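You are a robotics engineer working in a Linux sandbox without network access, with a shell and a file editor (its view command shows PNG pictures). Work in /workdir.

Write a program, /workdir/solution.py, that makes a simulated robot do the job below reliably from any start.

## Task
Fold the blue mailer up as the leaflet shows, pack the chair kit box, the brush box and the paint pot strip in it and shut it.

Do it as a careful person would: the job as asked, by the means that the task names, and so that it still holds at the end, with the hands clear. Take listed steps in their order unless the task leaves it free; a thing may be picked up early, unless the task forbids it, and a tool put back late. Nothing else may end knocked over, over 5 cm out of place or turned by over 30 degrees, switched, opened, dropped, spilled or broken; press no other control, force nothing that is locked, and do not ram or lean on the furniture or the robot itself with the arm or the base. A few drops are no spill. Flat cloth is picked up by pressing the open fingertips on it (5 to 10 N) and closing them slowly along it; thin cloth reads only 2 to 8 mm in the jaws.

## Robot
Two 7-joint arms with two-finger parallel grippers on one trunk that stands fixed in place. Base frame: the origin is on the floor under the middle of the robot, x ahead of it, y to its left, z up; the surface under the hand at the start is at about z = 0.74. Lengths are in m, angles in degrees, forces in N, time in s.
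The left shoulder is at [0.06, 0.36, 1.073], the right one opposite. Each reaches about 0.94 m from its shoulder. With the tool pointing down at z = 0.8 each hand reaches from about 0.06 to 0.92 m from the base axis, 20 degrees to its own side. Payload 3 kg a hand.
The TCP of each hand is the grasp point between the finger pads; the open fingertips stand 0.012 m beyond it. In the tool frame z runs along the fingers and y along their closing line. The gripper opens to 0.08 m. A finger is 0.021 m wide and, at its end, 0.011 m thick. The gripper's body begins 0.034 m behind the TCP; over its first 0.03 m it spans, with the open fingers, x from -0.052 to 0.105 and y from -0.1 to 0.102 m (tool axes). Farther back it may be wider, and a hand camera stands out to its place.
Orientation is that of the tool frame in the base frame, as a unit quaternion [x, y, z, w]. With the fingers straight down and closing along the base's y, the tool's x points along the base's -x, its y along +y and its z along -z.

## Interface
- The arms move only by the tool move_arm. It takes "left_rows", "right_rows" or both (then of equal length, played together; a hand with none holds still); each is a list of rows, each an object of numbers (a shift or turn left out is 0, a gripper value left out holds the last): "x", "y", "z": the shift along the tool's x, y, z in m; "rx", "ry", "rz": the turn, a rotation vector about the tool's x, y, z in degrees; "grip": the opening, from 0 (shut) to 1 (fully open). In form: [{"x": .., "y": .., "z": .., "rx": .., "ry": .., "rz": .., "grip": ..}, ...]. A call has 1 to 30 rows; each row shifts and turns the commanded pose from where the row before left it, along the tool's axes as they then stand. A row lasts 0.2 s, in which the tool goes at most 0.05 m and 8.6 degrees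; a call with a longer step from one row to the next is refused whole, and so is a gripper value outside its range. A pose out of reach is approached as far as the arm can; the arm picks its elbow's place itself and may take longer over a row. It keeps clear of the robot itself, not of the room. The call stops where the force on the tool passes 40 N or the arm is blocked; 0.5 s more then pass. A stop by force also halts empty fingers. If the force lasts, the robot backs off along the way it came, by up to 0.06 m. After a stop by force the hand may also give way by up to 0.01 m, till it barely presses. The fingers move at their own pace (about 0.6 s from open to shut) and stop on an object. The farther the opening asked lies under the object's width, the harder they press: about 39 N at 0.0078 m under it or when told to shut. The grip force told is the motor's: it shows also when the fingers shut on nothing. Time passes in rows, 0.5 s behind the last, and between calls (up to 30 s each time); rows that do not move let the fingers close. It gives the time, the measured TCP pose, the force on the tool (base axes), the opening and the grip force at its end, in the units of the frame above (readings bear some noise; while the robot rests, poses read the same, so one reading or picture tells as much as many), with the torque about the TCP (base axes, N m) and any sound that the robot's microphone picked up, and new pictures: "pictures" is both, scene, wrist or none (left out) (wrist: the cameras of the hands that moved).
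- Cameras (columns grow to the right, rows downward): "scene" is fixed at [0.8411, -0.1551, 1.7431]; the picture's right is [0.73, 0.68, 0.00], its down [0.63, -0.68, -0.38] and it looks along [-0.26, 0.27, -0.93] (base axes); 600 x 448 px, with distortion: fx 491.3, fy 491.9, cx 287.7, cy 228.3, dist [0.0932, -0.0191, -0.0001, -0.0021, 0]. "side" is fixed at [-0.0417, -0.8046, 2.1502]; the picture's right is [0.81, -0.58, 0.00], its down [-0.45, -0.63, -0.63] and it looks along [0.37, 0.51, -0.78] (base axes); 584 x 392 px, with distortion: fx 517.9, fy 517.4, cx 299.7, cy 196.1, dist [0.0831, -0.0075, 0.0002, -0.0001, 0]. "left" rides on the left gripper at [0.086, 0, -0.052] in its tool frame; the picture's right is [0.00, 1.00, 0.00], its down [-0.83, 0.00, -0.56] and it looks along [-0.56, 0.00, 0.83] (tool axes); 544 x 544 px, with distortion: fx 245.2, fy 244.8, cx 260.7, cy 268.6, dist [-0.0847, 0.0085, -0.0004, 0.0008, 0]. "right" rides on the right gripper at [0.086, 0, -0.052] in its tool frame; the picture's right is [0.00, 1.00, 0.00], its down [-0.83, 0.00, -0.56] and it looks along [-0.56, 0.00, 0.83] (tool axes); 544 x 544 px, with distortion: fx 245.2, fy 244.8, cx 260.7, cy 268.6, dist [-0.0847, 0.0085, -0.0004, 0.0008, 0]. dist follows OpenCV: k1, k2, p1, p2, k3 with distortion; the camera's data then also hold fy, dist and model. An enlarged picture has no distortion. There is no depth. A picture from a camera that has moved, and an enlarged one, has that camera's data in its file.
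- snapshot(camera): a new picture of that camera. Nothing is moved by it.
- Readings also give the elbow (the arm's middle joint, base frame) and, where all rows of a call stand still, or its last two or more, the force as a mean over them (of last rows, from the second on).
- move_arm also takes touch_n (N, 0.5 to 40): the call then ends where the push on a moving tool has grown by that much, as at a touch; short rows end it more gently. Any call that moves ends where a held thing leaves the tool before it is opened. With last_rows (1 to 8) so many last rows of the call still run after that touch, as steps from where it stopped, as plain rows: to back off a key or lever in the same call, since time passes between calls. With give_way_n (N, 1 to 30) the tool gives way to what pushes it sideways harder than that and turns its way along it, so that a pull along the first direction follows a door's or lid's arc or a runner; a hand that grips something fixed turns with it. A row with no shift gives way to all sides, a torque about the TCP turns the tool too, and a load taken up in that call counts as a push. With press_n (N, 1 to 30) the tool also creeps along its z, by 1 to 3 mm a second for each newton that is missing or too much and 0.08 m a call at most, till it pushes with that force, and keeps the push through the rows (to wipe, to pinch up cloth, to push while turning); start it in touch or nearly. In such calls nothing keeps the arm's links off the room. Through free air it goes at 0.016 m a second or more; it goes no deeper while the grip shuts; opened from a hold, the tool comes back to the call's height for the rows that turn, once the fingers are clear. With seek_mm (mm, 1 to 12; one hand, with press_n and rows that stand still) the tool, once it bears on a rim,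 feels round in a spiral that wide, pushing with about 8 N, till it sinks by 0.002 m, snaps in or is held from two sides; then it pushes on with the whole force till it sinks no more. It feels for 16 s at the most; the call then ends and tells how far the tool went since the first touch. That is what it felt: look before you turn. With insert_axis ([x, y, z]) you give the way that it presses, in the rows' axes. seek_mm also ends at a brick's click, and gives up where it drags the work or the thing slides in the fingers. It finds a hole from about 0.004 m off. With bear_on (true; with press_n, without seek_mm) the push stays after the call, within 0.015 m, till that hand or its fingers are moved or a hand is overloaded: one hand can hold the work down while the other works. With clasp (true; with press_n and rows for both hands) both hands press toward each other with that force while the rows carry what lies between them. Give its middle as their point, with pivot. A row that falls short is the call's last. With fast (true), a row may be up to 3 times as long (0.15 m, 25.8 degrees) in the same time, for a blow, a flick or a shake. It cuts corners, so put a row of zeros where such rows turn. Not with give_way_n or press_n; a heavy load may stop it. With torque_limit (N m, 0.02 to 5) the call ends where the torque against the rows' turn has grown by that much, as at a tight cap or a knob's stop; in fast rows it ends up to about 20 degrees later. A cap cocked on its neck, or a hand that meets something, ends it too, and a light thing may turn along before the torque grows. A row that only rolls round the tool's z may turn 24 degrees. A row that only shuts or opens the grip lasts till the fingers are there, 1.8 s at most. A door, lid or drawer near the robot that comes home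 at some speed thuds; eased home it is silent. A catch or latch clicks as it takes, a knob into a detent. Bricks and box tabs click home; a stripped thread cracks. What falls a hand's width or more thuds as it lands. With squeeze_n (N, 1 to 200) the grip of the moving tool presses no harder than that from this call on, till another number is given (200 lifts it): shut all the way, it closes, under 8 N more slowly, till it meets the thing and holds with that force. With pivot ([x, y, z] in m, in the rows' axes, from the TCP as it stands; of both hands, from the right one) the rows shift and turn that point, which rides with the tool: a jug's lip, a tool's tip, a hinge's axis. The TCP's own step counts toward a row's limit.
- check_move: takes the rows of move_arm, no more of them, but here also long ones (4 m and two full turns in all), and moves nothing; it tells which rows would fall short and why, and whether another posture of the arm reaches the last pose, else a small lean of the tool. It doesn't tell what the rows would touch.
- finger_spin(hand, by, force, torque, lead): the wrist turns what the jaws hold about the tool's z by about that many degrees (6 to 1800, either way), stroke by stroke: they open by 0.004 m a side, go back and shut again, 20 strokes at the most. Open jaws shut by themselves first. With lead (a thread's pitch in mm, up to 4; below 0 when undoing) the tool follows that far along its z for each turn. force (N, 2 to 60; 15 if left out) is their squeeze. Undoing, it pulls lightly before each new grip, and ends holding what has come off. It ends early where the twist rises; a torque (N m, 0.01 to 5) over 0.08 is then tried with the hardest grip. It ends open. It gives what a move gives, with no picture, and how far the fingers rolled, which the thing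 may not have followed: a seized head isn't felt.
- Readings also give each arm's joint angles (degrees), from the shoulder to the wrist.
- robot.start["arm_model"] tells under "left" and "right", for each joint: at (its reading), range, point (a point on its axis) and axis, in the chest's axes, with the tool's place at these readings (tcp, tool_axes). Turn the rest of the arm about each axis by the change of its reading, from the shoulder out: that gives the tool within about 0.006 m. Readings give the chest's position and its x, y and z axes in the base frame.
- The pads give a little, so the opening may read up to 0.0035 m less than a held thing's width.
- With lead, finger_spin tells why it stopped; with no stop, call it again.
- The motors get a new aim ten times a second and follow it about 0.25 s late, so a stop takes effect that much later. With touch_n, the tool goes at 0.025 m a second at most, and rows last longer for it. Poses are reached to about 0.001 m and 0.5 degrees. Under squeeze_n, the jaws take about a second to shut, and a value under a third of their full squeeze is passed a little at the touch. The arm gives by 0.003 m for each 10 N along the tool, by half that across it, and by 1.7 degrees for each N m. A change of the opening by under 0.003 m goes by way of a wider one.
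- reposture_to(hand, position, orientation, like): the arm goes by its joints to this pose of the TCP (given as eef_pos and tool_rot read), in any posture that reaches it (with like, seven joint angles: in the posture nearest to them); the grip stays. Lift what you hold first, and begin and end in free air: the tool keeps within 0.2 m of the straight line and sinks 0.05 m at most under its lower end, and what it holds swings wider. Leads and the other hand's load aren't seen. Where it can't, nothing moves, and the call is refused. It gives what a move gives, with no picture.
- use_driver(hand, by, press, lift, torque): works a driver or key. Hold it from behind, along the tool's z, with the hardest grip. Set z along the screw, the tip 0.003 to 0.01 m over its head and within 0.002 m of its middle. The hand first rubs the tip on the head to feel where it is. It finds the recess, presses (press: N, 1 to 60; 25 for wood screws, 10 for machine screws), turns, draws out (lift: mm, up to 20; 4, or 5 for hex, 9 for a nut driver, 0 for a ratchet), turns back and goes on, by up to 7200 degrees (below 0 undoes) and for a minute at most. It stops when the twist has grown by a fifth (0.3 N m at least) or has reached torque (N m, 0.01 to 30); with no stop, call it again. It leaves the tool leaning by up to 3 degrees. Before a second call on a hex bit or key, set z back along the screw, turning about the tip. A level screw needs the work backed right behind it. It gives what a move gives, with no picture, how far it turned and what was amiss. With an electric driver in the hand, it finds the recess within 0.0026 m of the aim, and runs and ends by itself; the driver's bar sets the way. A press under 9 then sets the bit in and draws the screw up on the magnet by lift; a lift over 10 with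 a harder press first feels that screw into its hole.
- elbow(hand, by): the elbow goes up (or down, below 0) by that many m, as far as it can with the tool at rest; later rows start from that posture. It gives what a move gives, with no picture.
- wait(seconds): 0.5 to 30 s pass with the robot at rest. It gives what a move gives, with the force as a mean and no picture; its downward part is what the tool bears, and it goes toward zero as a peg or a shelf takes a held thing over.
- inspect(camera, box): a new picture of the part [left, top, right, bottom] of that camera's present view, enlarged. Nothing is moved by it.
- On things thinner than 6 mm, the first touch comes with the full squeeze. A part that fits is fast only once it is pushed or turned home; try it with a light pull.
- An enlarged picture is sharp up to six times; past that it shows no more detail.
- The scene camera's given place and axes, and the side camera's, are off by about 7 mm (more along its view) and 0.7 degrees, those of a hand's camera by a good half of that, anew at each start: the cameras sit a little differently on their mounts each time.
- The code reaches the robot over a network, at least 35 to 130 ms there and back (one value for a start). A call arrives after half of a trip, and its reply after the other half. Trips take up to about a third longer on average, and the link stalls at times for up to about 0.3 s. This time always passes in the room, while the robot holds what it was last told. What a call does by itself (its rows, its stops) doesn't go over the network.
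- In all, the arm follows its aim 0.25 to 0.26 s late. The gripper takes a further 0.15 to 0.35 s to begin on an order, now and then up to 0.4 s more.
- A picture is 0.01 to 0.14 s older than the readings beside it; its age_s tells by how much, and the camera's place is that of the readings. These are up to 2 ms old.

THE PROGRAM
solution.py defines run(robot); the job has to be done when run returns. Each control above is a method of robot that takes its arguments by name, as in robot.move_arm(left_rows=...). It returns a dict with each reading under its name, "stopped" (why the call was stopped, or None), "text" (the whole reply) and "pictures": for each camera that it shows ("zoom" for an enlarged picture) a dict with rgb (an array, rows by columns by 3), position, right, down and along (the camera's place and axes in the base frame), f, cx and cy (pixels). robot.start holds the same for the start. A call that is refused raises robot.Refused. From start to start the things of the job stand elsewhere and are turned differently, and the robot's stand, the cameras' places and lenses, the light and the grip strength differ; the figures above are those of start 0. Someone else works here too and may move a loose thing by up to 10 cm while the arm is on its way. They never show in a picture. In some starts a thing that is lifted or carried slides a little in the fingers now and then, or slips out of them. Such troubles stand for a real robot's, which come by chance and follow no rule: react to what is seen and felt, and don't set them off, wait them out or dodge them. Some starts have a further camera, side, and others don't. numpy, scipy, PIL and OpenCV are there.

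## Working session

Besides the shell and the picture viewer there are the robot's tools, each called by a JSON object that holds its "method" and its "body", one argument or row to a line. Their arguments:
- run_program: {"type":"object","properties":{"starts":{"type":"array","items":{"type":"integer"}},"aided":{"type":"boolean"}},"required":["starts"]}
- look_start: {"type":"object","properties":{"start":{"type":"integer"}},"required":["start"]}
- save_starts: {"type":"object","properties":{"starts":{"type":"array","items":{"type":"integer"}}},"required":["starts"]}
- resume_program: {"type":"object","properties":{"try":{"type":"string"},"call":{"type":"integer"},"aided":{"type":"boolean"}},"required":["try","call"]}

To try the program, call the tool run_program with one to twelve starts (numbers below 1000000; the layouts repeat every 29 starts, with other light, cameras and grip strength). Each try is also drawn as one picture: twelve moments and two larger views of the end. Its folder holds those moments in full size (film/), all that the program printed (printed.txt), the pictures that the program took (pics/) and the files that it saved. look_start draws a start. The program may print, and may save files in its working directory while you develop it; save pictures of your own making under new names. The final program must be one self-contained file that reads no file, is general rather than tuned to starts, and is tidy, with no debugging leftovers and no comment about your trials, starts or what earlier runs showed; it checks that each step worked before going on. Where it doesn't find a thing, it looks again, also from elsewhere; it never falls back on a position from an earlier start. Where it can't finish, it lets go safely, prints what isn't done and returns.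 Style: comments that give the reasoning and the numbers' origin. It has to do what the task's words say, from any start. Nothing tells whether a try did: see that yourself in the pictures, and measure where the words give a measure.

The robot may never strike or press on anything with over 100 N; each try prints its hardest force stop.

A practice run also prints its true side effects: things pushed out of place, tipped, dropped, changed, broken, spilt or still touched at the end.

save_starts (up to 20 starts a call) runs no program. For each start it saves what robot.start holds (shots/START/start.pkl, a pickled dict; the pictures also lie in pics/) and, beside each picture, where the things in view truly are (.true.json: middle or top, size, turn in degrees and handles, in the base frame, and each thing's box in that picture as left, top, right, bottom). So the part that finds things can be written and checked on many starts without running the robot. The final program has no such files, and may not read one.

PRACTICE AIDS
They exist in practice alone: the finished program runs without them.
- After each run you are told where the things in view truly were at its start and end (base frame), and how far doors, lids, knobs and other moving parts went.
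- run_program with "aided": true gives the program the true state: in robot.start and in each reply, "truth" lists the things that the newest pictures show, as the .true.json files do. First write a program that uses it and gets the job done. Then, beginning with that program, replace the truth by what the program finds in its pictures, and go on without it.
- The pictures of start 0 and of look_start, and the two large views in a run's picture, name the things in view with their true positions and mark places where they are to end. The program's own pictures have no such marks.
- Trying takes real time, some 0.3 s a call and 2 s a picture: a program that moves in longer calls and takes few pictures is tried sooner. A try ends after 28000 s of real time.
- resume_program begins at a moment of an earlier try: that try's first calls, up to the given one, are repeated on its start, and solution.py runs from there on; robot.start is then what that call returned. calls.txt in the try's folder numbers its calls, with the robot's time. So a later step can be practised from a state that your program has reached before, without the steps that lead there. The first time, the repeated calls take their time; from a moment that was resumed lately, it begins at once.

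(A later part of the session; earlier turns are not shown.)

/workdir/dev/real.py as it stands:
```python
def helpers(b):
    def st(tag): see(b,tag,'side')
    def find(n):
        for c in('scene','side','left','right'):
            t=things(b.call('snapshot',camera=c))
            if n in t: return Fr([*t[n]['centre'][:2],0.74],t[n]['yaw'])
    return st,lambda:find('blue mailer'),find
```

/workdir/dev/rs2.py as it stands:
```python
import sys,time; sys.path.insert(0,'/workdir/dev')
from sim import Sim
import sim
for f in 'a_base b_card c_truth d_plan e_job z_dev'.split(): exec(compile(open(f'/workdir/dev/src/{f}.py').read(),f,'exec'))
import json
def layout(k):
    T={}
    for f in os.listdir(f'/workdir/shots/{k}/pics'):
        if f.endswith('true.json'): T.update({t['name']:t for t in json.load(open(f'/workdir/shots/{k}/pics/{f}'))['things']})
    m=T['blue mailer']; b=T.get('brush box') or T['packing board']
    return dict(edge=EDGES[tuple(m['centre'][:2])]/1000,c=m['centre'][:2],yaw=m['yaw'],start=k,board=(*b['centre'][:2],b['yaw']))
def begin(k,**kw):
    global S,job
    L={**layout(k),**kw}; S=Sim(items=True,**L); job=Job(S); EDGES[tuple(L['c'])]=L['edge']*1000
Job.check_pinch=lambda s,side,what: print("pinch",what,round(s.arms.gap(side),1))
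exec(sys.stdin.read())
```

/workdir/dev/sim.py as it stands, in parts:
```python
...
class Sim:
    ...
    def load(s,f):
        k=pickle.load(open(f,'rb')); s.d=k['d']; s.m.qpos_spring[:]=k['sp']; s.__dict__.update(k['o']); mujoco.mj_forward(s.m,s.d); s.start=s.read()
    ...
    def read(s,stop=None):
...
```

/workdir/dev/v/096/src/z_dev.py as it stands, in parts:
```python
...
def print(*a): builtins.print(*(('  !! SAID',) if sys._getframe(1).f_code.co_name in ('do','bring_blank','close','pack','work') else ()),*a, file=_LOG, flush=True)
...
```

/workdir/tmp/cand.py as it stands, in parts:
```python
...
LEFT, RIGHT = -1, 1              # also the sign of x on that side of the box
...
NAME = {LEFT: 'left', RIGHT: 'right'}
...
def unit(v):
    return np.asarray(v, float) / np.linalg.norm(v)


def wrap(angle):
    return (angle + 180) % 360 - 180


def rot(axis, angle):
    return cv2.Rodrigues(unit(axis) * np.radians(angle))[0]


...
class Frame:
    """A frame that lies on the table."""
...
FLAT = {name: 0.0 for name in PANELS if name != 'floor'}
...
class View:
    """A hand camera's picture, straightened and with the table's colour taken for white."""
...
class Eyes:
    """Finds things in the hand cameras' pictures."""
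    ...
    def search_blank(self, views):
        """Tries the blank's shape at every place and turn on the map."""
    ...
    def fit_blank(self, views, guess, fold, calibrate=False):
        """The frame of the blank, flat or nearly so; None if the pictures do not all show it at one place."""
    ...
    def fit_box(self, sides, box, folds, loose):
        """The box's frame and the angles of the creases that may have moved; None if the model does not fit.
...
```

```bash
cd /workdir; cat > tmp/fr.py <<'E'
import json,glob,sys
exec(open('/workdir/tmp/cand.py').read())
d=sys.argv[1]
fs=sorted(glob.glob(d+'/pics/*_left.json')+glob.glob(d+'/pics/*_right.json'))
for f in fs:
    j=json.load(open(f)); side=LEFT if 'left' in f.split('/')[-1] else RIGHT
    pos=1000*np.array(j['position']); al=np.array(j['along'])
    for sh in [(0,0,0),(0,-50,30),(0,60,30),(-110,0,0)]:
        eye=np.array([side*227.0,-66,320])+sh; a=unit(np.array([0,50,115.])-eye)
        if abs(pos[2]-740-eye[2])<3 and abs(al[2]-a[2])<0.015:
            yaw=wrap(np.degrees(np.arctan2(al[1],al[0])-np.arctan2(a[1],a[0]))); o=pos-rot(Z,yaw)@eye
            print(f.split('/')[-1],sh,np.round(o[:2],1),round(yaw,1))
E
python3 tmp/fr.py runs/096_start114; grep -A1 -E "shut|pin_side" runs/098_start114/log.txt | grep -v "^--" | cut -c1-150
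```

```text
136_left.json (0, 0, 0) [617.3 136.8] -89.6
149_left.json (0, 0, 0) [620.2 134.1] -90.3
176_left.json (0, 0, 0) [618.2 133.2] -90.9
177_right.json (0, 0, 0) [619.4 136.2] -90.9
198_right.json (0, 60, 30) [610.8 154.1] -90.2
212_right.json (0, 0, 0) [611.3 153.8] -90.2
221_left.json (0, 0, 0) [607.8 148.7] -77.9
222_right.json (0, 0, 0) [612.1 146.2] -78.2
229_right.json (0, 0, 0) [609.4 146.8] -77.4
264_left.json (0, 0, 0) [602.2 144.1] -77.8
265_right.json (0, 0, 0) [600.2 145.6] -77.9
285_left.json (0, 60, 30) [608.7 130.1] -90.1
298_left.json (0, 0, 0) [609.  127.7] -90.4
325_left.json (0, 0, 0) [609.5 129.3] -90.2
326_right.json (0, 0, 0) [612.4 128. ] -90.7
341_left.json (0, 0, 0) [610.3 127.1] -90.5
346_left.json (0, 0, 0) [612.  125.9] -91.0
347_right.json (0, 0, 0) [613.5 126.3] -90.9
368_left.json (0, 0, 0) [608.9 125.7] -91.0
369_right.json (0, 0, 0) [610.  127.7] -91.0
434_left.json (0, 0, 0) [607.2 124.9] -92.4
435_right.json (0, 0, 0) [606.7 126.1] -92.4
455_left.json (0, 0, 0) [605.3 124.8] -92.2
456_right.json (0, 0, 0) [608.9 126.6] -92.1
476_left.json (0, 0, 0) [610.3 121.2] -95.8
477_right.json (0, 0, 0) [612.2 119.9] -95.8
497_left.json (0, 0, 0) [618.  119.6] -99.9
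498_right.json (0, 0, 0) [618.8 117.5] -99.7
#440 pin_side R[99.1,-33.4,104.5] F[0,1,1] g0.0 q[-14,52,39,112,92,53,19]
SEE [-0.1 -0.   0.2] [ 2.3  0.6 -1.8] BW=84 FW=87 L=-66 | 611 125 -92.0
#442 pin_side R[96.6,-33.7,86.3] F[-1,0,0] g0.0 q[-13,54,38,111,92,53,18]
SEE [-0.1 -0.2 -0. ] [-0.2  0.3  1. ] BW=84 FW=87 L=-66 | 611 125 -92.0
#444 pin_side R[96.3,-33.3,80.7] F[1,1,6] g0.0 q[-12,55,38,110,92,53,17]
SEE [-0.1  0.3 -0.3] [-0.3  0.6 -4.9] BW=84 FW=87 L=-66 | 611 125 -92.0
#446 pin_side R[95.3,-33.1,80.5] F[2,-2,21] g0.0 q[-12,56,38,110,92,54,17]
SEE [ 0.1  0.5 -0.1] [-0.8  0.4  0.8] BW=84 FW=87 L=-66 | 611 125 -92.0
#448 shut L[-143.0,138.3,74.5] F[0,0,0] g0.0 q[-11,71,1,65,80,98,44]
#449 shut L[-62.3,138.8,72.9] F[0,0,0] g0.0 q[-5,69,3,69,84,92,42]
SEE [-0.   0.2 -0.2] [-0.3 -1.3 -0.7] BW=84 FW=87 L=-66 TF=40 | 612 126 -92.0
#451 shut L[-62.4,52.0,145.4] F[0,0,0] g0.0 q[-4,46,1,100,84,93,94]
SEE [ 0.1 -0.1 -0.1] [-0.4  1.  -0.3] FW=87 L=23 TF=40 | 611 126 -92.0
#453 shut L[-60.9,31.7,177.6] F[0,-1,0] g61.8 q[-5,39,1,107,85,93,91]
SEE [-0.1  0.1  0.1] [ 1.1 -0.3  0.3] FW=87 L=20 TF=40 | 611 126 -92.0
#455 shut L[-62.3,-10.6,97.4] F[-1,-2,3] g62.5 q[-6,46,2,110,83,91,13]
SEE [ 0.  -0.1 -0.1] [-0.3 -1.1  0.5] L=63 TF=105 | 612 126 -92.0
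#457 shut L[-62.4,-10.3,96.7] F[0,-4,6] g62.8 q[-6,46,2,110,83,92,15]
SEE [-0.   0.1  0.5] [-0.4 -1.1  1.3] L=65 TF=104 | 612 126 -92.0
#459 shut L[-62.5,-10.3,95.8] F[-1,-4,6] g62.5 q[-6,46,2,110,83,91,17]
SEE [-0.3 -0.1  0.5] [-0.5 -1.3  1.9] L=67 | 612 126 -92.0
#461 shut L[-62.5,-9.7,94.7] F[0,-3,6] g62.4 q[-6,46,2,110,83,92,19]
SEE [-0.2  0.   0.5] [-0.5 -0.9  1.5] L=70 | 612 126 -92.0
#463 shut L[-62.6,-9.8,94.6] F[0,-3,6] g62.4 q[-6,46,2,110,83,92,20]
SEE [-0.2  0.1  0.6] [-0.6 -1.2  2.2] L=72 | 612 126 -92.0
#465 shut L[-63.3,-18.2,89.1] F[0,1,8] g80.0 q[-6,46,2,111,83,91,25]
SEE [ 0.3 -0.1  0.9] [-1.3  1.1  2.1] L=82 | 611 126 -91.0
#467 shut L[-62.1,-19.6,110.8] F[0,1,0] g80.0 q[-6,43,2,113,83,91,27]
SEE [0.1 0.1 0.1] [-0.1 -0.4 -1.2] L=82 | 611 126 -91.0
#469 shut L[-240.6,-20.7,230.6] F[0,1,0] g80.0 q[-2,9,-6,123,31,57,-29]
SEE [-0.1  0.5  0.1] [-0.6 -0.7  0.6] BW=86 FW=85 L=82 TF=92 | 611 127 -91.0
  !! SAID The mailer is folded, packed and shut.
END LFE=89 LIW=86 LLW=94 LOW=90 LWT=93 L=96 RFE=89 RIW=85 RLW=93 ROW=90 RWT=94 | 611 127 -91.0
```

```bash
cd /workdir; cat > tmp/off.py <<'E'
import json,glob,sys
from PIL import Image
exec(open('/workdir/tmp/cand.py').read())
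np.set_printoptions(precision=1,suppress=True,linewidth=150)
d=sys.argv[1]+'/pics/'
e=Eyes(None)
def V(n):
    j=json.load(open(d+n+'.json')); j['rgb']=np.array(Image.open(d+n+'.png').convert('RGB'))
    return View(j,LEFT if 'left' in n else RIGHT,e.mounts,[])
names=sorted(f.split('/')[-1][:-5] for f in glob.glob(d+'*_left.json')+glob.glob(d+'*_right.json'))
sv=[n for n in names if not n.startswith('000')][:6]; vs=[V(n) for n in sv]
b=e.fit_blank(vs,e.search_blank(vs[:2]),FLAT,calibrate=True); print(sv,b.x,b.y,b.yaw,e.mounts)
fold={n:90.0 for n in FLAT}; fold.update({'back wall':85,'front wall':86,'lid':-63,'tuck flap':44,'left lid wing':94,'right lid wing':94})
box=Frame(*map(float,sys.argv[2].split(',')))
for pair in sys.argv[3:]:
    a,c=pair.split(','); vs=[V(a+'_left'),V(c+'_right')]; e.shoot=lambda s:vs
    r=e.fit_box(NAME,box,[fold],('lid','tuck flap','left lid wing','right lid wing'))
    box=r[0]; fold.update(r[1]); print(pair,np.array([box.x,box.y,box.yaw]),{k:round(v,1) for k,v in r[1].items()})
E
python3 tmp/off.py runs/096_start114 607,125,-92 368,369 434,435 455,456 476,477 497,498; grep -E "^FIT" runs/098_start1{14,43,72}/log.txt | grep -E "L=-[56]" | tail -30 | awk -F: '{a[$1]=$0} END{for(k in a) print a[k]}'
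```

```text
['002_left', '003_right', '006_left', '007_right', '009_left', '010_right'] 775.5117421703814 198.7778010936194 71.53964499071787 {-1: array([-2. , -0.9, -7.2,  0.2,  0.3,  0.1]), 1: array([ 2. , -1.9, -6.4, -0.1,  0.3, -0.2])}
368,369 [607.4 126.  -92. ] {'front wall': np.float64(86.0), 'back wall': np.float64(84.3), 'lid': np.float64(-64.0), 'tuck flap': np.float64(45.3), 'left lid wing': np.float64(95.3), 'right lid wing': np.float64(92.1)}
434,435 [606.7 125.6 -92. ] {'front wall': np.float64(86.0), 'back wall': np.float64(84.3), 'lid': np.float64(-66.6), 'tuck flap': np.float64(45.2), 'left lid wing': np.float64(94.9), 'right lid wing': np.float64(92.6)}
455,456 [611.9 121.6 -95.7] {'front wall': np.float64(89.6), 'back wall': np.float64(86.1), 'lid': np.float64(35.5), 'tuck flap': np.float64(47.2), 'left lid wing': np.float64(96.4), 'right lid wing': np.float64(97.7)}
476,477 [618.2 119.3 -99.6] {'front wall': np.float64(89.3), 'back wall': np.float64(89.7), 'lid': np.float64(33.7), 'tuck flap': np.float64(52.0), 'left lid wing': np.float64(93.7), 'right lid wing': np.float64(93.6)}
497,498 [ 624.6  115.8 -104. ] {'front wall': np.float64(89.3), 'back wall': np.float64(89.8), 'lid': np.float64(35.3), 'tuck flap': np.float64(51.5), 'left lid wing': np.float64(93.0), 'right lid wing': np.float64(93.5)}
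runs/098_start114/log.txt:FIT 0s 611 126 -92.2 err [-0.4  1.1 -0.2] FW=86 BW=84 L=-66 TF=44
runs/098_start172/log.txt:FIT 0s 620 128 -89.3 err [ 0.2 -0.2 -0.3] FW=86 BW=84 L=-66 TF=46
runs/098_start143/log.txt:FIT 0s 613 132 -90.7 err [ 0.2  2.1 -0.7] FW=86 BW=84 L=-67 TF=46
```

```bash
cd /workdir; wc -l dev/sim.py dev/rs.py dev/rs2.py dev/vt.py dev/lib.py dev/real.py; sed -n 1,200p dev/sim.py | cut -c1-200
```

```text
  228 dev/sim.py
   28 dev/rs.py
   16 dev/rs2.py
   30 dev/vt.py
  131 dev/lib.py
    7 dev/real.py
  440 total
"""Offline replica: card with crease law, two floating compliant hands, arm IK for reach."""
import mujoco, numpy as np, cv2, pickle, copy
from scipy.spatial import ConvexHull
from scipy.spatial.transform import Rotation as Rot
def rect(x0,x1,y0,y1): return [(x0,y0),(x1,y0),(x1,y1),(x0,y1)]
def mir(P,sx=1,sy=1): return [(x*sx,y*sy) for x,y in P]
EAR=[(85,54.3),(127,54.3),(132,59),(132,101),(107,114.5),(85,116)]
WING=[(77.2,121.7),(86.7,122.5),(96.4,125.8),(105.6,131.1),(115.8,140),(125.6,150.3),(135,163),(135,191),(77.2,212.2)]
TUCK=[(72.5,218.1),(72.5,259),(69.6,270),(61.5,278),(50.5,281)]
PAN={'front wall':('base',(0,-51.5),(0,-1),170,rect(-85,85,-117,-51.5)),
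     'back wall':('base',(0,51.5),(0,1),170,rect(-85,85,51.5,118.6)),
     'lid':('back wall',(0,118.6),(0,1),155,rect(-77.5,77.5,118.6,218.1)),
     'tuck':('lid',(0,218.1),(0,1),145,TUCK+mir(TUCK,-1)[::-1])}
for n,s in(('left',-1),('right',1)):
    PAN[n+' front ear']=('front wall',(85*s,-85),(s,0),62,mir(EAR,s,-1))
    PAN[n+' back ear']=('back wall',(85*s,85),(s,0),62,mir(EAR,s))
    PAN[n+' outer wall']=('base',(88.2*s,0),(s,0),103,mir(rect(88.2,155.3,-52.7,52.7),s))
    PAN[n+' wall top']=(n+' outer wall',(155.3*s,0),(s,0),97,mir(rect(155.3,162.2,-48.7,48.7),s))
    PAN[n+' inner wall']=(n+' wall top',(162.2*s,0),(s,0),97,mir([(162.2,-48.5),(226.5,-45.6),(226.5,45.6),(162.2,48.5)],s))
    PAN[n+' lid wing']=('lid',(77.2*s,167),(s,0),90,mir(WING,s))
ITEMS={'chair kit box':(112,52,16),'brush box':(125,32,16),'paint pot strip':(108,22,16)}
def V(a): return ' '.join(f'{v:.6g}' for v in np.ravel(a))
def boxv(x0,x1,y0,y1,z0,z1): return np.array([(x,y,z) for x in(x0,x1) for y in(y0,y1) for z in(z0,z1)],float)
def cylv(r,z0,z1,n=14): return np.array([(r*np.cos(a),r*np.sin(a),z) for a in np.arange(n)*2*np.pi/n for z in(z0,z1)])
class Arm:
    def __init__(s,m):
        s.at=np.radians(m['at']); s.rng=np.radians(m['range']); s.pt=np.array(m['point'])+[0,0,1.073]; s.ax=np.array(m['axis']); s.ax/=np.linalg.norm(s.ax,axis=1)[:,None]
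        s.tcp=np.array(m['tcp'])+[0,0,1.073]; s.R=Rot.from_matrix(np.array(m['tool_axes']).T).as_matrix(); s.q=s.at.copy()
    def fk(s,q):
        R=np.eye(3); t=np.zeros(3); P=[];A=[]
        for i in range(7):
            P.append(R@s.pt[i]+t); A.append(R@s.ax[i])
            Q=cv2.Rodrigues(s.ax[i]*(q[i]-s.at[i]))[0]; t=t+R@(s.pt[i]-Q@s.pt[i]); R=R@Q
        return R@s.tcp+t,R@s.R,np.array(P),np.array(A)
    def ik(s,p,R,q=None,n=12):
        q=(s.q if q is None else q).copy(); mid=s.rng.mean(1); half=(s.rng[:,1]-s.rng[:,0])/2
        for k in range(n):
            p1,R1,P,A=s.fk(q); e=np.r_[p-p1,0.3*cv2.Rodrigues(R@R1.T)[0].ravel()]
            J=np.vstack([np.cross(A,p1-P).T,0.3*A.T]); Ji=J.T@np.linalg.inv(J@J.T+1e-4*np.eye(6))
            u=(q-mid)/half; g=-0.3*u**7-0.02*np.array([q[0],0,q[2],0,q[4],0,0])
            dq=Ji@e+(k<n-3)*(np.eye(7)-np.linalg.pinv(J)@J)@g
            q=np.clip(q+dq*min(1,0.3/np.abs(dq).max()),s.rng[:,0],s.rng[:,1])
        p1,R1,_,_=s.fk(q); return q,np.linalg.norm(p1-p)+0.2*np.linalg.norm(cv2.Rodrigues(R@R1.T)[0])
    def balls(s,q):
        p,R,P,A=s.fk(q); out=[]; A[4]*=np.sign(A[4]@(P[4]-P[3]))
        def cap(a,b,r): out.extend([(*(a+(b-a)*t),r) for t in np.linspace(0,1,4)])
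        cap(P[3]-0.06*A[3],P[3]+0.06*A[3],0.06); cap(P[4]-0.31*A[4],P[4]-0.21*A[4],0.06)
        cap(P[4]-0.2*A[4]-0.05*A[5],P[4]-0.075*A[5],0.04); cap(P[5]-0.07*A[5],P[5]+0.01*A[5],0.052)
        w=p-0.207*R[:,2]; cap(w-0.045*R[:,2],w+0.08*R[:,2],0.045); cap(P[5],w,0.05)
        cap(p+R@[0,-0.075,-0.062],p+R@[0,0.075,-0.062],0.036); cap(p+R@[0.05,0,-0.075],p+R@[0.09,0,-0.06],0.025)
        return np.array(out)
class Sim:
    class Refused(Exception): pass
    def __init__(s,edge=0.452,c=(0.458,0.1),yaw=-90,start=25,mu=0.4,kc=0.145,weak=0.85,board=(0.6,-0.33,0),items=False,exc=1):
        s.meshes={}; s.shape={}; s.edge=edge; s.kc=kc; s.weak=weak; s.My={}; s.e=np.full(len(PAN),20.)
        def geom(name,v,extra=''):
            v=np.array(v,float)/1000; lo,hi=v.min(0),v.max(0); s.shape[name]=v
            if len(v)==8 and (np.isclose(v,lo)|np.isclose(v,hi)).all(): s.shape[name]=v-(lo+hi)/2; return f'<geom name="{name}" type="box" pos="{V((lo+hi)/2)}" size="{V((hi-lo)/2)}" {extra}/>'
            s.meshes[name]=v; return f'<geom name="{name}" type="mesh" mesh="{name}" {extra}/>'
        def panel(n,org):
            if n=='base': h=(0,0); poly=rect(-88.2,88.2,-51.5,51.5); x=f'<body name="base" pos="{c[0]} {c[1]} 0.7415" euler="0 0 {yaw}"><freejoint/>'
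            else:
                _,h,d,L,poly=PAN[n]; k=kc*L/170/0.35*(s.weak if 'wall top' in n else s.weak*1.05 if 'inner' in n else 1); s.My[n]=k*0.35
                x=f'<body name="{n}" pos="{V((np.r_[h,0]-np.r_[org,0])/1000)}"><joint name="{n}" axis="{d[1]} {-d[0]} 0" stiffness="{k}" damping="{k*0.01}" frictionloss="{k*0.35*0.1}" solimpfriction="
            if n=='base':
                x+=geom(n,boxv(-79.3,79.3,-51.5,51.5,-1.5,1.5),'density="270"')
                for k,g in enumerate((-1,1)):
                    x+=geom(f'base{k}',boxv(*sorted((83.8*g,88.2*g)),-51.5,51.5,-1.5,1.5),'density="270"')
                    for j,e in enumerate((-1,1)): x+=geom(f'base{k}{j}',boxv(*sorted((79.3*g,83.8*g)),*sorted((11*e,51.5*e)),-1.5,1.5),'density="270"')
            else: x+=geom(n,[(a-h[0],b-h[1],z) for a,b in poly for z in(-1.5,1.5)],'density="270"')
            if 'inner' in n: x+=geom(n.split()[0]+' tab',boxv(*sorted((64*d[0],67.8*d[0])),-9,9,-1.4,1.4),'density="270"')
            return x+''.join(panel(k,h) for k,v in PAN.items() if v[0]==n)+'</body>'
        body=panel('base',None)+geom('table',boxv(edge*1e3,edge*1e3+700,-600,700,705,740)); eq=''; act=''
        Rb=Rot.from_euler('z',board[2],degrees=True)
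        body+=geom('board',Rb.apply(boxv(-75,75,-125,125,740,752))+[board[0]*1e3,board[1]*1e3,0])
        for (n,d),o in zip(ITEMS.items(),(-85,0,75)):
            body+=f'<body name="{n}" pos="{V(Rb.apply([0,o/1e3,0.76])+[board[0],board[1],0])}" euler="0 0 {board[2]}">'+'<freejoint/>'*items+geom(n,boxv(-d[0]/2,d[0]/2,-d[1]/2,d[1]/2,-8,8),'mass="0.04
        st=pickle.load(open(f'/workdir/shots/{start}/start.pkl','rb')); s.arm={h:Arm(st['arm_model'][h]) for h in('left','right')}; s.cmd={}
        for h in('left','right'):
            p=np.array(st[h+'_eef_pos']); H=h[0].upper(); s.cmd[h]=(p,np.diag([-1.,1,-1]))
            body+=f'<body name="m{h}" mocap="true" pos="{V(p)}" quat="0 0 1 0"/><body name="w{h}" pos="{V(p)}" quat="0 0 1 0" gravcomp="1"><freejoint/><inertial pos="0 0 0" mass="20" diaginertia=".3 .
            for i,a in enumerate(np.eye(3)): body+=f'<joint name="{h}s{i}" type="slide" axis="{V(a)}" stiffness="{(6667,6667,3333)[i]}" damping="100"/>'
            for i,a in enumerate(np.eye(3)): body+=f'<joint name="{h}r{i}" axis="{V(a)}" stiffness="33.7" damping=".6"/>'
            body+=geom(H+'body',boxv(-31,31,-100,100,-100,-35))+geom(H+'cyl',cylv(51,-160,-43))+geom(H+'cam',boxv(81,102,-12,12,-72,-49))
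            for g in(1,-1):
                f=H+('+' if g>0 else '-')
                body+=f'<body name="{f}" gravcomp="1"><inertial pos="0 0 0" mass=".1" diaginertia="1e-4 1e-4 1e-4"/><joint name="{f}" type="slide" axis="0 {g} 0" range="0 .04" damping="30" armature="1
                body+=geom(f+'tip',boxv(-10.5,10.5,0,11*g,-7,12),'condim="4"')+geom(f+'shank',np.r_[boxv(-10.5,10.5,1*g,13*g,-7,-7),boxv(-10.5,10.5,6*g,26*g,-34,-34)])+'</body>'
            body+='</body></body>'
            eq+=f'<weld body1="w{h}" body2="m{h}" solref=".01 1" solimp=".999 .9999 .001"/><joint joint1="{H}+" joint2="{H}-" solref=".005 1" solimp=".999 .9999 .001"/>'
            act+=f'<position name="{h}" joint="{H}+" kp="20000" forcerange="-78 78"/>'
        for n,g in(('left',-1),('right',1)): eq+=f'<connect name="{n}" site1="tab{n}" site2="slot{n}" active="false" solref=".01 1"/>'
        for n,g in(('left',-1),('right',1)):
            body=body.replace(f'<geom name="{n} inner wall"',f'<site name="tab{n}" pos="{g*0.0668} 0 0"/><geom name="{n} inner wall"').replace('<geom name="base"',f'<site name="slot{n}" pos="{g*0.0813
        ex=''.join(f'<exclude body1="{a}" body2="{n} {e} ear"/>' for n in('left','right') for e in('front','back') for a in('base',n+' outer wall')[:exc])+''.join(f'<exclude body1="{H}+" body2="{H}-"/
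        xml=f'''<mujoco><option timestep=".0025" integrator="implicitfast" cone="elliptic" impratio="20" tolerance="1e-6" jacobian="sparse"/><default><geom friction="{mu} .002 0" solref=".005 1" solim
        <asset>{''.join(f'<mesh name="{n}" vertex="{V(v)}"/>' for n,v in s.meshes.items())}</asset><worldbody>{body}</worldbody><contact>{ex}</contact><equality>{eq}</equality><actuator>{act}</actuato
        s.m=mujoco.MjModel.from_xml_string(xml); s.d=mujoco.MjData(s.m); m,d=s.m,s.d
        s.adr=np.array([m.joint(n).qposadr[0] for n in PAN]); s.jid=np.array([m.joint(n).id for n in PAN]); s.M=np.array([s.My[n] for n in PAN]); s.gn=[m.geom(i).name for i in range(m.ngeom)]
        for H in'LR':
            for g in'+-': d.joint(H+g).qpos=0.04
        d.ctrl[:]=0.04; s.grip={h:1. for h in s.cmd}; s.bear={}; s.sq={h:26 for h in s.cmd}; s.frames=[]; s.touch={}; s.notes={}; s.sound=[]; s.rec=None; s.pk=0
        s.faces={}
        for i,n in enumerate(s.gn):
            v=m.mesh_vert[m.mesh_vertadr[m.geom_dataid[i]]:][:m.mesh_vertnum[m.geom_dataid[i]]].astype(float) if n in s.meshes else s.shape[n]; hl=ConvexHull(v); F={}
            for t,e in zip(hl.simplices,hl.equations): F.setdefault(tuple(np.round(e[:3],2)+0.),set()).update(t)
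            s.faces[n]=[]
            for e,t in F.items():
                P=v[list(t)]; u=P[0]-P.mean(0); w=np.cross(e,u); s.faces[n].append((np.array(e),P[np.argsort(np.arctan2((P-P.mean(0))@w,(P-P.mean(0))@u))]))
        s.run(0.2); s.start=s.read()
    def save(s,f): pickle.dump(dict(d=copy.copy(s.d),sp=s.m.qpos_spring.copy(),o={k:getattr(s,k) for k in('cmd','grip','bear','sq','arm','e')}),open(f,'wb'))
    def load(s,f):
        k=pickle.load(open(f,'rb')); s.d=k['d']; s.m.qpos_spring[:]=k['sp']; s.__dict__.update(k['o']); mujoco.mj_forward(s.m,s.d); s.start=s.read()
    def preset(s,c,yaw,**A):
        '''A: initials=(angle, largest past fold)'''
        s.d.qpos[:7]=[*c,0.7416,np.cos(np.radians(yaw/2)),0,0,np.sin(np.radians(yaw/2))]
        for i,n in enumerate(PAN):
            k=''.join(w[0] for w in n.split()).upper()
            if k in A:
                th,mx=A[k]; s.e[i]=max(20,(0.5 if mx>0 else 0.6)*abs(mx)+4); s.d.qpos[s.adr[i]]=np.radians(th); s.m.qpos_spring[s.adr[i]]=np.radians(mx-np.sign(mx)*s.e[i])
        mujoco.mj_forward(s.m,s.d); s.run(0.5); s.start=s.read()
    def pose(s,n): b=s.d.body(n); return b.xpos.copy(),b.xmat.reshape(3,3).copy()
    def force(s,h):
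        a=s.m.joint(h+'s0').qposadr[0]; q=s.d.qpos[a:a+6]; R=s.pose(h)[1]; return R@(q[:3]*(6667,6667,3333)),R@q[3:]*33.7
    def tick(s,tgt):
        m,d=s.m,s.d
        for i,h in enumerate(('left','right')):
            p,R=tgt[h]; d.mocap_pos[i]=p; mujoco.mju_mat2Quat(d.mocap_quat[i],np.ascontiguousarray(R).ravel())
            now=d.joint(h[0].upper()+'+').qpos[0]; want=max(s.grip[h]*0.04 if s.grip[h]>0.01 else -1,now-s.sq[h]/1e4)
            d.ctrl[i]+=np.clip(want-d.ctrl[i],-0.00067,0.00067)
        th=np.degrees(d.qpos[s.adr]); r=np.degrees(m.qpos_spring[s.adr])
        s.e=np.maximum(s.e,np.where(th>0,0.5,0.6)*abs(th)+4); m.qpos_spring[s.adr]=np.radians(np.clip(r,th-s.e,th+s.e)); m.jnt_stiffness[s.jid]=s.M/np.radians(s.e)
        mujoco.mj_step(m,d,nstep=4)
    def watch(s):
        f=np.zeros(6); o={}
        for i in range(s.d.ncon):
            c=s.d.contact[i]; a,b=sorted((s.gn[c.geom1],s.gn[c.geom2]))
            if b in('table','board') and a[0] not in'LR' or a in('table','board'): continue
            mujoco.mj_contactForce(s.m,s.d,i,f); o[a,b]=o.get((a,b),0)+f[0]
        for k,v in o.items():
            if v>0.3: s.touch[k]=max(s.touch.get(k,0),v)
    def run(s,T,to=None,press=None):
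        a=dict(s.cmd); to=to or {}; n=int(round(T/0.01)); off={h:np.zeros(3) for h in a}
        w={h:cv2.Rodrigues(a[h][1].T@to[h][1])[0].ravel() for h in to}; pr={**s.bear,**(press or {})}
        for k in range(1,n+1):
            for h,(N,ax) in pr.items():
                u=s.cmd[h][1]@ax; f=-s.force(h)[0]@u; off[h]=off[h]+u*0.01*(max(0.016,0.002*N) if f<0.3 else np.clip(0.0015*(N-f),-0.03,0.03))
            for h in a: s.cmd[h]=(a[h][0]+off[h]+(to[h][0]-a[h][0])*k/n,a[h][1]@cv2.Rodrigues(w[h]*k/n)[0]) if h in to else (a[h][0]+off[h],a[h][1])
            s.tick(s.cmd)
            if k%5==0: s.watch()
            for h in to:
                F=s.force(h)[0]; s.pk=max(s.pk,np.linalg.norm(F))
                if np.linalg.norm(F)>40: return 'the force passed its limit '+h
                if s.tn and np.linalg.norm(F-s.F0[h])>s.tn: return 'as much as was asked'
    def reach(s):
        for h,A in s.arm.items():
            A.q,e=A.ik(*s.cmd[h],n=6); mg=np.degrees(np.minimum(A.q-A.rng[:,0],A.rng[:,1]-A.q))
            if e>0.003: s.notes['REACH '+h]=max(s.notes.get('REACH '+h,0),round(e*1000))
            if mg.min()<6: s.notes[f'lim {h} j{mg.argmin()+1}']=round(np.degrees(A.q[mg.argmin()]))
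        a,b=[A.balls(A.q) for A in s.arm.values()]
        g=(np.linalg.norm(a[:,None,:3]-b[None,:,:3],axis=2)-a[:,None,3]-b[None,:,3]).min()
        if g<0.07: s.notes['armgap']=min(s.notes.get('armgap',99),round(g*1000))
        for h,k in(('left',a),('right',b)):
            z=(k[:,2]-k[:,3]-0.74)[(k[:,0]+k[:,3]>s.edge)|(k[:,0]-k[:,3]<0.2)]
            if len(z) and z.min()<0.04: s.notes['low '+h]=min(s.notes.get('low '+h,99),round(z.min()*1000))
    def move_arm(s,left_rows=None,right_rows=None,touch_n=None,press_n=None,bear_on=False,insert_axis=(0,0,1),squeeze_n=None,pictures=None,fast=False):
        rows={h:r for h,r in(('left',left_rows),('right',right_rows)) if r}; stop=None; s.tn=touch_n; s.F0={h:s.force(h)[0] for h in rows}; s.sound=[]
        for h in rows:
            s.bear.pop(h,None)
            if squeeze_n: s.sq[h]=min(26,squeeze_n)
        pr={h:(press_n,np.array(insert_axis,float)) for h in rows} if press_n else None
        for i in range(len(list(rows.values())[0])):
            to={}; T=0.2
            for h,rs in rows.items():
                r=rs[i]; p,R=s.cmd[h]; dv=np.array([r.get(k,0) for k in'xyz']); w=np.array([r.get('r'+k,0) for k in'xyz'])
                assert np.linalg.norm(dv)<0.0501*(1+2*fast) and np.linalg.norm(w)<8.61*(1+2*fast),'row too long'
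                to[h]=(p+R@dv,R@cv2.Rodrigues(np.radians(w))[0])
                if touch_n: T=max(T,np.linalg.norm(dv)/0.025)
                if 'grip' in r:
                    if not dv.any() or np.abs(np.r_[dv,w]).max()<1e-9: T=max(T,abs(r['grip']-s.grip[h])*0.7)
                    s.grip[h]=r['grip']
            stop=s.run(T,to,pr); s.reach()
            if s.rec and i%s.rec==s.rec-1: s.shot()
            if stop: break
        s.tn=None; s.run(0.3,None,pr)
        if bear_on: s.bear.update(pr)
        return s.read(stop)
    tn=None
    def snapshot(s,camera=None): return s.read()
    def wait(s,seconds): s.run(min(seconds,1)); return s.read()
    def read(s,stop=None):
        r=dict(stopped=stop,text='\n'.join('sound: '+k for k in s.sound),time=s.d.time)
        for h in s.cmd:
            p,R=s.pose(h); F,T=s.force(h)
            r.update({h+'_eef_pos':p,h+'_tool_rot':Rot.from_matrix(R).as_quat(),h+'_contact_force':F,h+'_torque':T,h+'_finger_gap':2*s.d.joint(h[0].upper()+'+').qpos[0],h+'_joint angles':np.degrees(s.
        def thing(n,k):
            p,R=s.pose(k); return dict(name=n,centre=np.round(p,4).tolist(),yaw=round(np.degrees(np.arctan2(R[1,0],R[0,0])),1),tilt=round(np.degrees(np.arccos(min(1,R[2,2])))))
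        r['truth']=[thing('blue mailer','base')]+[thing(n,n) for n in ITEMS]+[dict(name='blue mailer '+n,now=np.degrees(s.d.qpos[a])) for n,a in zip(PAN,s.adr)]
        return r
    def report(s):
```

```bash
cd /workdir; cat dev/rs2.py | cut -c1-220 | head -60; ls -t tmp | head -30; grep -l "shut()" tmp/*.py dev/*.py 2>/dev/null; nproc
```

```text
import sys,time; sys.path.insert(0,'/workdir/dev')
from sim import Sim
import sim
for f in 'a_base b_card c_truth d_plan e_job z_dev'.split(): exec(compile(open(f'/workdir/dev/src/{f}.py').read(),f,'exec'))
import json
def layout(k):
    T={}
    for f in os.listdir(f'/workdir/shots/{k}/pics'):
        if f.endswith('true.json'): T.update({t['name']:t for t in json.load(open(f'/workdir/shots/{k}/pics/{f}'))['things']})
    m=T['blue mailer']; b=T.get('brush box') or T['packing board']
    return dict(edge=EDGES[tuple(m['centre'][:2])]/1000,c=m['centre'][:2],yaw=m['yaw'],start=k,board=(*b['centre'][:2],b['yaw']))
def begin(k,**kw):
    global S,job
    L={**layout(k),**kw}; S=Sim(items=True,**L); job=Job(S); EDGES[tuple(L['c'])]=L['edge']*1000
Job.check_pinch=lambda s,side,what: print("pinch",what,round(s.arms.gap(side),1))
exec(sys.stdin.read())
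off.py
fr.py
a.png
mr2.py
mr.py
cand.py
variant.txt
lk.py
om.png
om.py
final092.py
held2.py
held.py
final088.py
gap2.py
gap1.py
s.png
fb.py
ed3.py
ed2.py
t2.py
ed1.py
ftt.py
fbt.py
plan.py
add.py
mounts.pkl
o6.txt
o27.txt
o.txt
2
```

```bash
cd /workdir; cmp solution.py tmp/cand.py && echo same; wc solution.py; ls dev dev/src runs | head -150; grep -n "def " dev/src/e_job.py
```

```text
same
 1857 12054 97673 solution.py
dev:
build
ch.py
ch_old.py
ch_old2.py
e1.py
e10.py
e11.py
e12.py
e13.py
e14.py
e15.py
e16.py
e17.py
e18.py
e19.py
e2.py
e20.py
e21.py
e22.py
e23.py
e24.py
e25.py
e26.py
e27.py
e28.py
e29.py
e3.py
e30.py
e31.py
e4.py
e5.py
e6.py
e7.py
e8.py
e9.py
ed.py
f
final
lay.py
layouts.py
layouts2.py
lg
lib.py
lint.py
mk.sh
ortho.py
pics
real.py
rs.py
rs2.py
rsum
sheet.py
sim.py
sm
src
t1.py
v
vis0.py
vt.py

dev/src:
a_base.py
b_card.py
c_eyes.py
c_spy.py
c_truth.py
c_vision.py
d_plan.py
e_job.py
m.py
m_survey.py
z_dev.py

runs:
003_start25
004_start25
005_start25
006_start25
007_start25
008_start25
009_start25
010_start25
011_start25
012_start25
013_start25
014_start25
015_start25
016_start25
017_start25
018_start25
019_start25
020_start25
021_start25
022_start25
023_start25
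024_start25
025_start25
026_start25
027_start25
028_start25
029_start25
030_start25
031_start25
032_start25
033_start25
034_start25
035_start25
036_start25
037_start25
038_start25
039_start25
040_start25
041_start25
042_start25
043_start25
044_start25
045_start25
046_start25
047_start25
048_start25
049_start25
050_start25
050_start27
051_start25
052_start25
053_start25
054_start25
055_start25
056_start25
057_start25
058_start0
058_start1
058_start11
058_start12
058_start14
058_start17
058_start20
058_start24
058_start27
058_start6
058_start8
058_start9
059_start25
059_start27
059_start6
060_start20
060_start25
060_start27
060_start6
4:def lookout(side, shift=(0, 0, 0)):
9:def across(side, lean, pitch=0.0):
14:def aside(side):
19:def resting(point, R, gap=None):
27:    def __init__(self, side, x=58.0, height=57.0, lean=30.0):
30:    def pose(self, angle, y=-HALF_DEPTH, z=HALF_CARD):
36:    def fork(self, angle, slope, depth, below, gap):
44:def straddle(side, x, z, lean, gap):
49:def level_hand(side, slope):
54:def tuck_pose(side, back, lid, tuck, stretch=0.0, least=0.0):
61:def grasp_pose(thing, y, z):
69:def tipped(y, z, angle):
80:    def __init__(self, robot):
88:    def box(self):
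91:    def lid_angles(self):
94:    def expect(self, angles):
97:    def look(self, *loose, was=None):
119:    def withdraw(self):
140:    def do(self, what, act, *loose):
152:    def attempt(self, what, act, loose, done):
159:    def is_holder(self, side):
162:    def folded(self, least, *creases):
167:    def blank_goal(self):
171:    def blank_at_edge(self):
175:    def carry(self, cage, frames):
183:        def corner(frame, side, out, z, gap=None):       # a hand leans about the corner of its fingertips
189:        def both(*spots, **options):
206:    def turn_wrists(self, goals):
211:    def bring_blank(self):
231:    def pin(self, side, x, y, azimuth, joints=None):
249:    def lift_off(self, side, out=80.0):
253:    def check_pinch(self, side, what):
257:    def bear_down(self):
262:    def hold(self, side):
283:    def let_go(self):
292:    def make_room(self, areas, hands=()):
306:    def tuck_approach(self, side):
311:    def room_for_tuck(self, side, *areas):
317:    def take_tuck(self, side):
322:    def swing(self, side, *keys, count=8):
326:    def drop_tuck(self, side):
333:    def raise_walls(self):
354:        def page(angle):     # the floor turned up about its back crease, the hand nearly as it was
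372:    def crease_lid(self):
393:    def overfold_front(self):
403:        def on_wall(angle):
427:    def fold_ear(self, side, end):
436:        def finger(x, y, z):
439:        def on_ear(angle):       # 33 from the ear's crease and 28 up the wall
457:    def fold_ears(self, side):
465:    def raise_side(self, side):
473:        def finger(x, y, z):
476:        def under(angle, tilt, radius=108.0):
481:        def holder(tilt):
498:    def roll_in(self, side):
500:        def rolling(keys, count):        # the jaws would flutter at steps of under 3
513:    def press_home(self, side):
530:    def roll_side(self, side):
542:    def lock_first_side(self, side):
567:    def lock_second_side(self, side):
572:    def build_side(self, side, lock):
588:    def fold_wing(self, side):
595:        def at(slope, out, off, turn, gap, finger=False):
603:        def pinching(angle, turn, gap):
606:        def pushing(slope, out, off, share):     # the lid gives way under the push, to 22 below level
620:    def pin_side(self, side):
624:        def at(x, z):
632:    def shut(self):
642:        def hand(yz, roll, gap, x=50.0):
645:        def behind(slope, roll, off=-15.0, x=50.0):
648:        def astride(opening, from_crease, roll, gap=gap):    # placed by where the back finger meets the lid
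653:        def bending(opening, tuck, down_tuck):       # the front finger meets the tuck that far from its crease
680:    def press_lid(self):
684:        def at(opening):
696:    def close(self):
713:    def search(self, name):
726:    def close_in(self, name, thing):
755:    def pick(self, name):
780:    def put_in(self, name, floor, grasp, height):
806:    def is_packed(self, name, floor):
811:    def pack(self, name):
828:    def get_ready_to_pack(self):
836:    def start(self):
846:    def set_walls(self):
851:    def fold_wings(self):
856:    def pack_all(self):
864:    def work(self):
882:def run(robot):
```

```bash
cd /workdir; sed -n 1,166p dev/src/e_job.py
```

```text
# ------------------------------------------------------------------------- poses at the card

def lookout(side, shift=(0, 0, 0)):
    """From here the hand's camera sees the whole box, and the hand is clear of the other one."""
    return camera_pose(np.array([side * 227.0, -66.0, 320.0]) + shift, np.array([0.0, 50.0, 115.0]))


def across(side, lean, pitch=0.0):
    """Tool axes with the closing line across a side wall and the body leaning outward."""
    return rot(X, pitch) @ rot(Y, side * lean) @ axes(-Z, -X)


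def aside(side):
    """Half way between the lookout and the poses with the camera on top, so the wrist turns the near way."""
    return Pose((side * 240, -20, 230), across(side, 25))


def resting(point, R, gap=None):
    """The pose in which the lowest corner of the shut fingertips is as high as the point."""
    return tip(np.asarray(point) + Z * (FINGER_HALF * abs(R[2, 0]) + FINGER_THICK * abs(R[2, 1])), R, gap=gap)


class Pinch:
    """A grip on the front wall, near one end of it and leaning outward to make room for the other hand."""

    def __init__(self, side, x=58.0, height=57.0, lean=30.0):
        self.side, self.x, self.height, self.lean = side, x, height, lean

    def pose(self, angle, y=-HALF_DEPTH, z=HALF_CARD):
        """The hand's pose when the wall stands at the angle over its crease at (y, z)."""
        c, s = cs(angle)
        R = rot(X, 90 - angle) @ rot(Y, self.side * self.lean) @ axes(-Z, -self.side * Y)
        return Pose((self.side * self.x, y - self.height * c, z + self.height * s), R)

    def fork(self, angle, slope, depth, below, gap):
        """Open jaws, sloping down toward the wall; the lower pad reaches depth past its edge, below it."""
        (c, s), (C, S) = cs(angle), cs(slope)
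        along, off = depth - FINGER_END, gap / 2 - below
        return Pose((self.side * self.x, -HALF_DEPTH - FRONT_HEIGHT * c - HALF_CARD * s + along * C + off * S,
                     HALF_CARD + FRONT_HEIGHT * s - HALF_CARD * c - along * S + off * C), self.pose(slope).R, gap)


def straddle(side, x, z, lean, gap):
    """Open jaws across a side wall, the end of the outer pad at (x, z)."""
    return tip((side * x, -4, z), across(side, lean), y=-side * gap / 2, gap=gap)


def level_hand(side, slope):
    """Tool axes of a hand that comes level from the side to grip a flap that rises at this slope."""
    return rot(X, slope - 90) @ leaning(outward(side), 90)


def tuck_pose(side, back, lid, tuck, stretch=0.0, least=0.0):
    """A grip on the side of the tuck flap, 48 from its crease, for these angles of the three creases."""
    slope = back + lid + tuck
    return Pose((side * 60, *(on_lid(back, lid, LID_LENGTH) + (48 + stretch) * np.array(cs(slope)))),
                level_hand(side, max(slope, least)))


def grasp_pose(thing, y, z):
    """Jaws across the thing, y off its middle and z over the table; leaning if it lies beyond the arm's reach."""
    p = ROOM.local(thing.point((0, y, z)))
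    out = p[:2] - SHOULDER[RIGHT]
    lean = np.degrees(np.arcsin(np.clip((np.linalg.norm(out) + 5 - REACH) / WRIST, 0, 0.25)))
    return Pose(p, rot((out[1], -out[0], 0), lean) @ rot(Z, (thing.yaw + 45) % 180 - 45) @ axes(-Z, Y))


def tipped(y, z, angle):
    """Where (y, z) goes when the floor panel is tipped up about its back crease."""
    c, s = cs(angle)
    return HALF_DEPTH - (HALF_DEPTH - y) * c + z * s, (HALF_DEPTH - y) * s + z * c


# ----------------------------------------------------------------------------------- the job

class Job:
    OVERHANG = 32.0      # of the front wall past the table's edge: room for a finger under it

    def __init__(self, robot):
        self.arms = Arms(robot)
        self.eyes = Eyes(self.arms)
        self.fold = dict(FLAT)       # the creases' angles as last seen or as expected
        self.pinch = None            # the grip that holds the box now
        self.edge = self.front_at_rest = None

    @property
    def box(self):
        return self.arms.frame

    def lid_angles(self):
        return self.fold['back wall'], self.fold['lid'], self.fold['tuck flap']

    def expect(self, angles):
        self.fold.update(angles)

    def look(self, *loose, was=None):
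        """Measures the box's place and the loose creases, which may also still be as they were."""
        arms = self.arms
        folds = [self.fold] + ([{**self.fold, **{name: was[name] for name in loose}}] if was and loose else [])
        shifts = [(0, 0, 0), (0, -50, 30), (0, 60, 30)]
        if any(name.endswith('ear') for name in loose):      # from the first, a flat front ear is seen edge on
            shifts.reverse()
        for shift in shifts:
            free = [side for side in NAME if not self.is_holder(side)]
            arms.together({side: [lookout(side, shift).opened(80)] for side in free})
            for side in free:
                arms.relax(side)
            fit = self.eyes.fit_box(free, self.box, folds, loose)
            if fit:
                arms.frame = fit[0]
                self.fold.update(fit[1])
                if self.pinch:
                    self.pinch.x = abs(arms.pose(self.pinch.side).p[0])
                return
            self.let_go()
        raise Trouble('the box is not to be seen')

    def withdraw(self):
        """After trouble: sets down or lets go what the hands hold, and takes them away along their fingers."""
        arms = self.arms
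        for side in sorted(NAME, key=self.is_holder):
            arms.catch_up(side)
            with contextlib.suppress(Trouble):
                if arms.holds_thing(side):
                    arms.go(side, arms.aimed(side).moved(z=20 - arms.aimed(side).p[2]), step=10, touch_n=5)
                    arms.grip(side, arms.gap(side) + 12)
                elif self.is_holder(side) and arms.holds_card(side):
                    self.let_go()
            with contextlib.suppress(Trouble):
                if not arms.holds_thing(side):
                    arms.grip(side, 32 if 1.5 < arms.gap(side) < 12 else None, squeeze_n=200)
                if arms.aimed(side).p[2] < 200:
                    clear = arms.aimed(side).back(70)
                    arms.go(side, clear, clear.moved(z=max(200 - clear.p[2], 0)), step=20)
        if self.pinch:
            self.pinch = None
            self.expect({'front wall': self.front_at_rest})

    def do(self, what, act, *loose):
        """Does a step as far as it goes, and then looks at the creases that it moves."""
        was = dict(self.fold)
        try:
            act()
        except Trouble as trouble:
            print(f'Trying to {what}: {trouble}.')
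            self.withdraw()
            with contextlib.suppress(Trouble):
                self.arms.together({side: [aside(side)] for side in NAME})
        self.look(*loose, was=was)

    def attempt(self, what, act, loose, done):
        for _ in range(3):
            self.do(what, act, *loose)
            if done():
                return
        raise Trouble(f'three tries to {what} have failed')

    def is_holder(self, side):
        return self.pinch is not None and self.pinch.side == side

    def folded(self, least, *creases):
        return all(self.fold[name] > least for name in creases)

    # ------------------------------------------------------------------- sliding the blank
```

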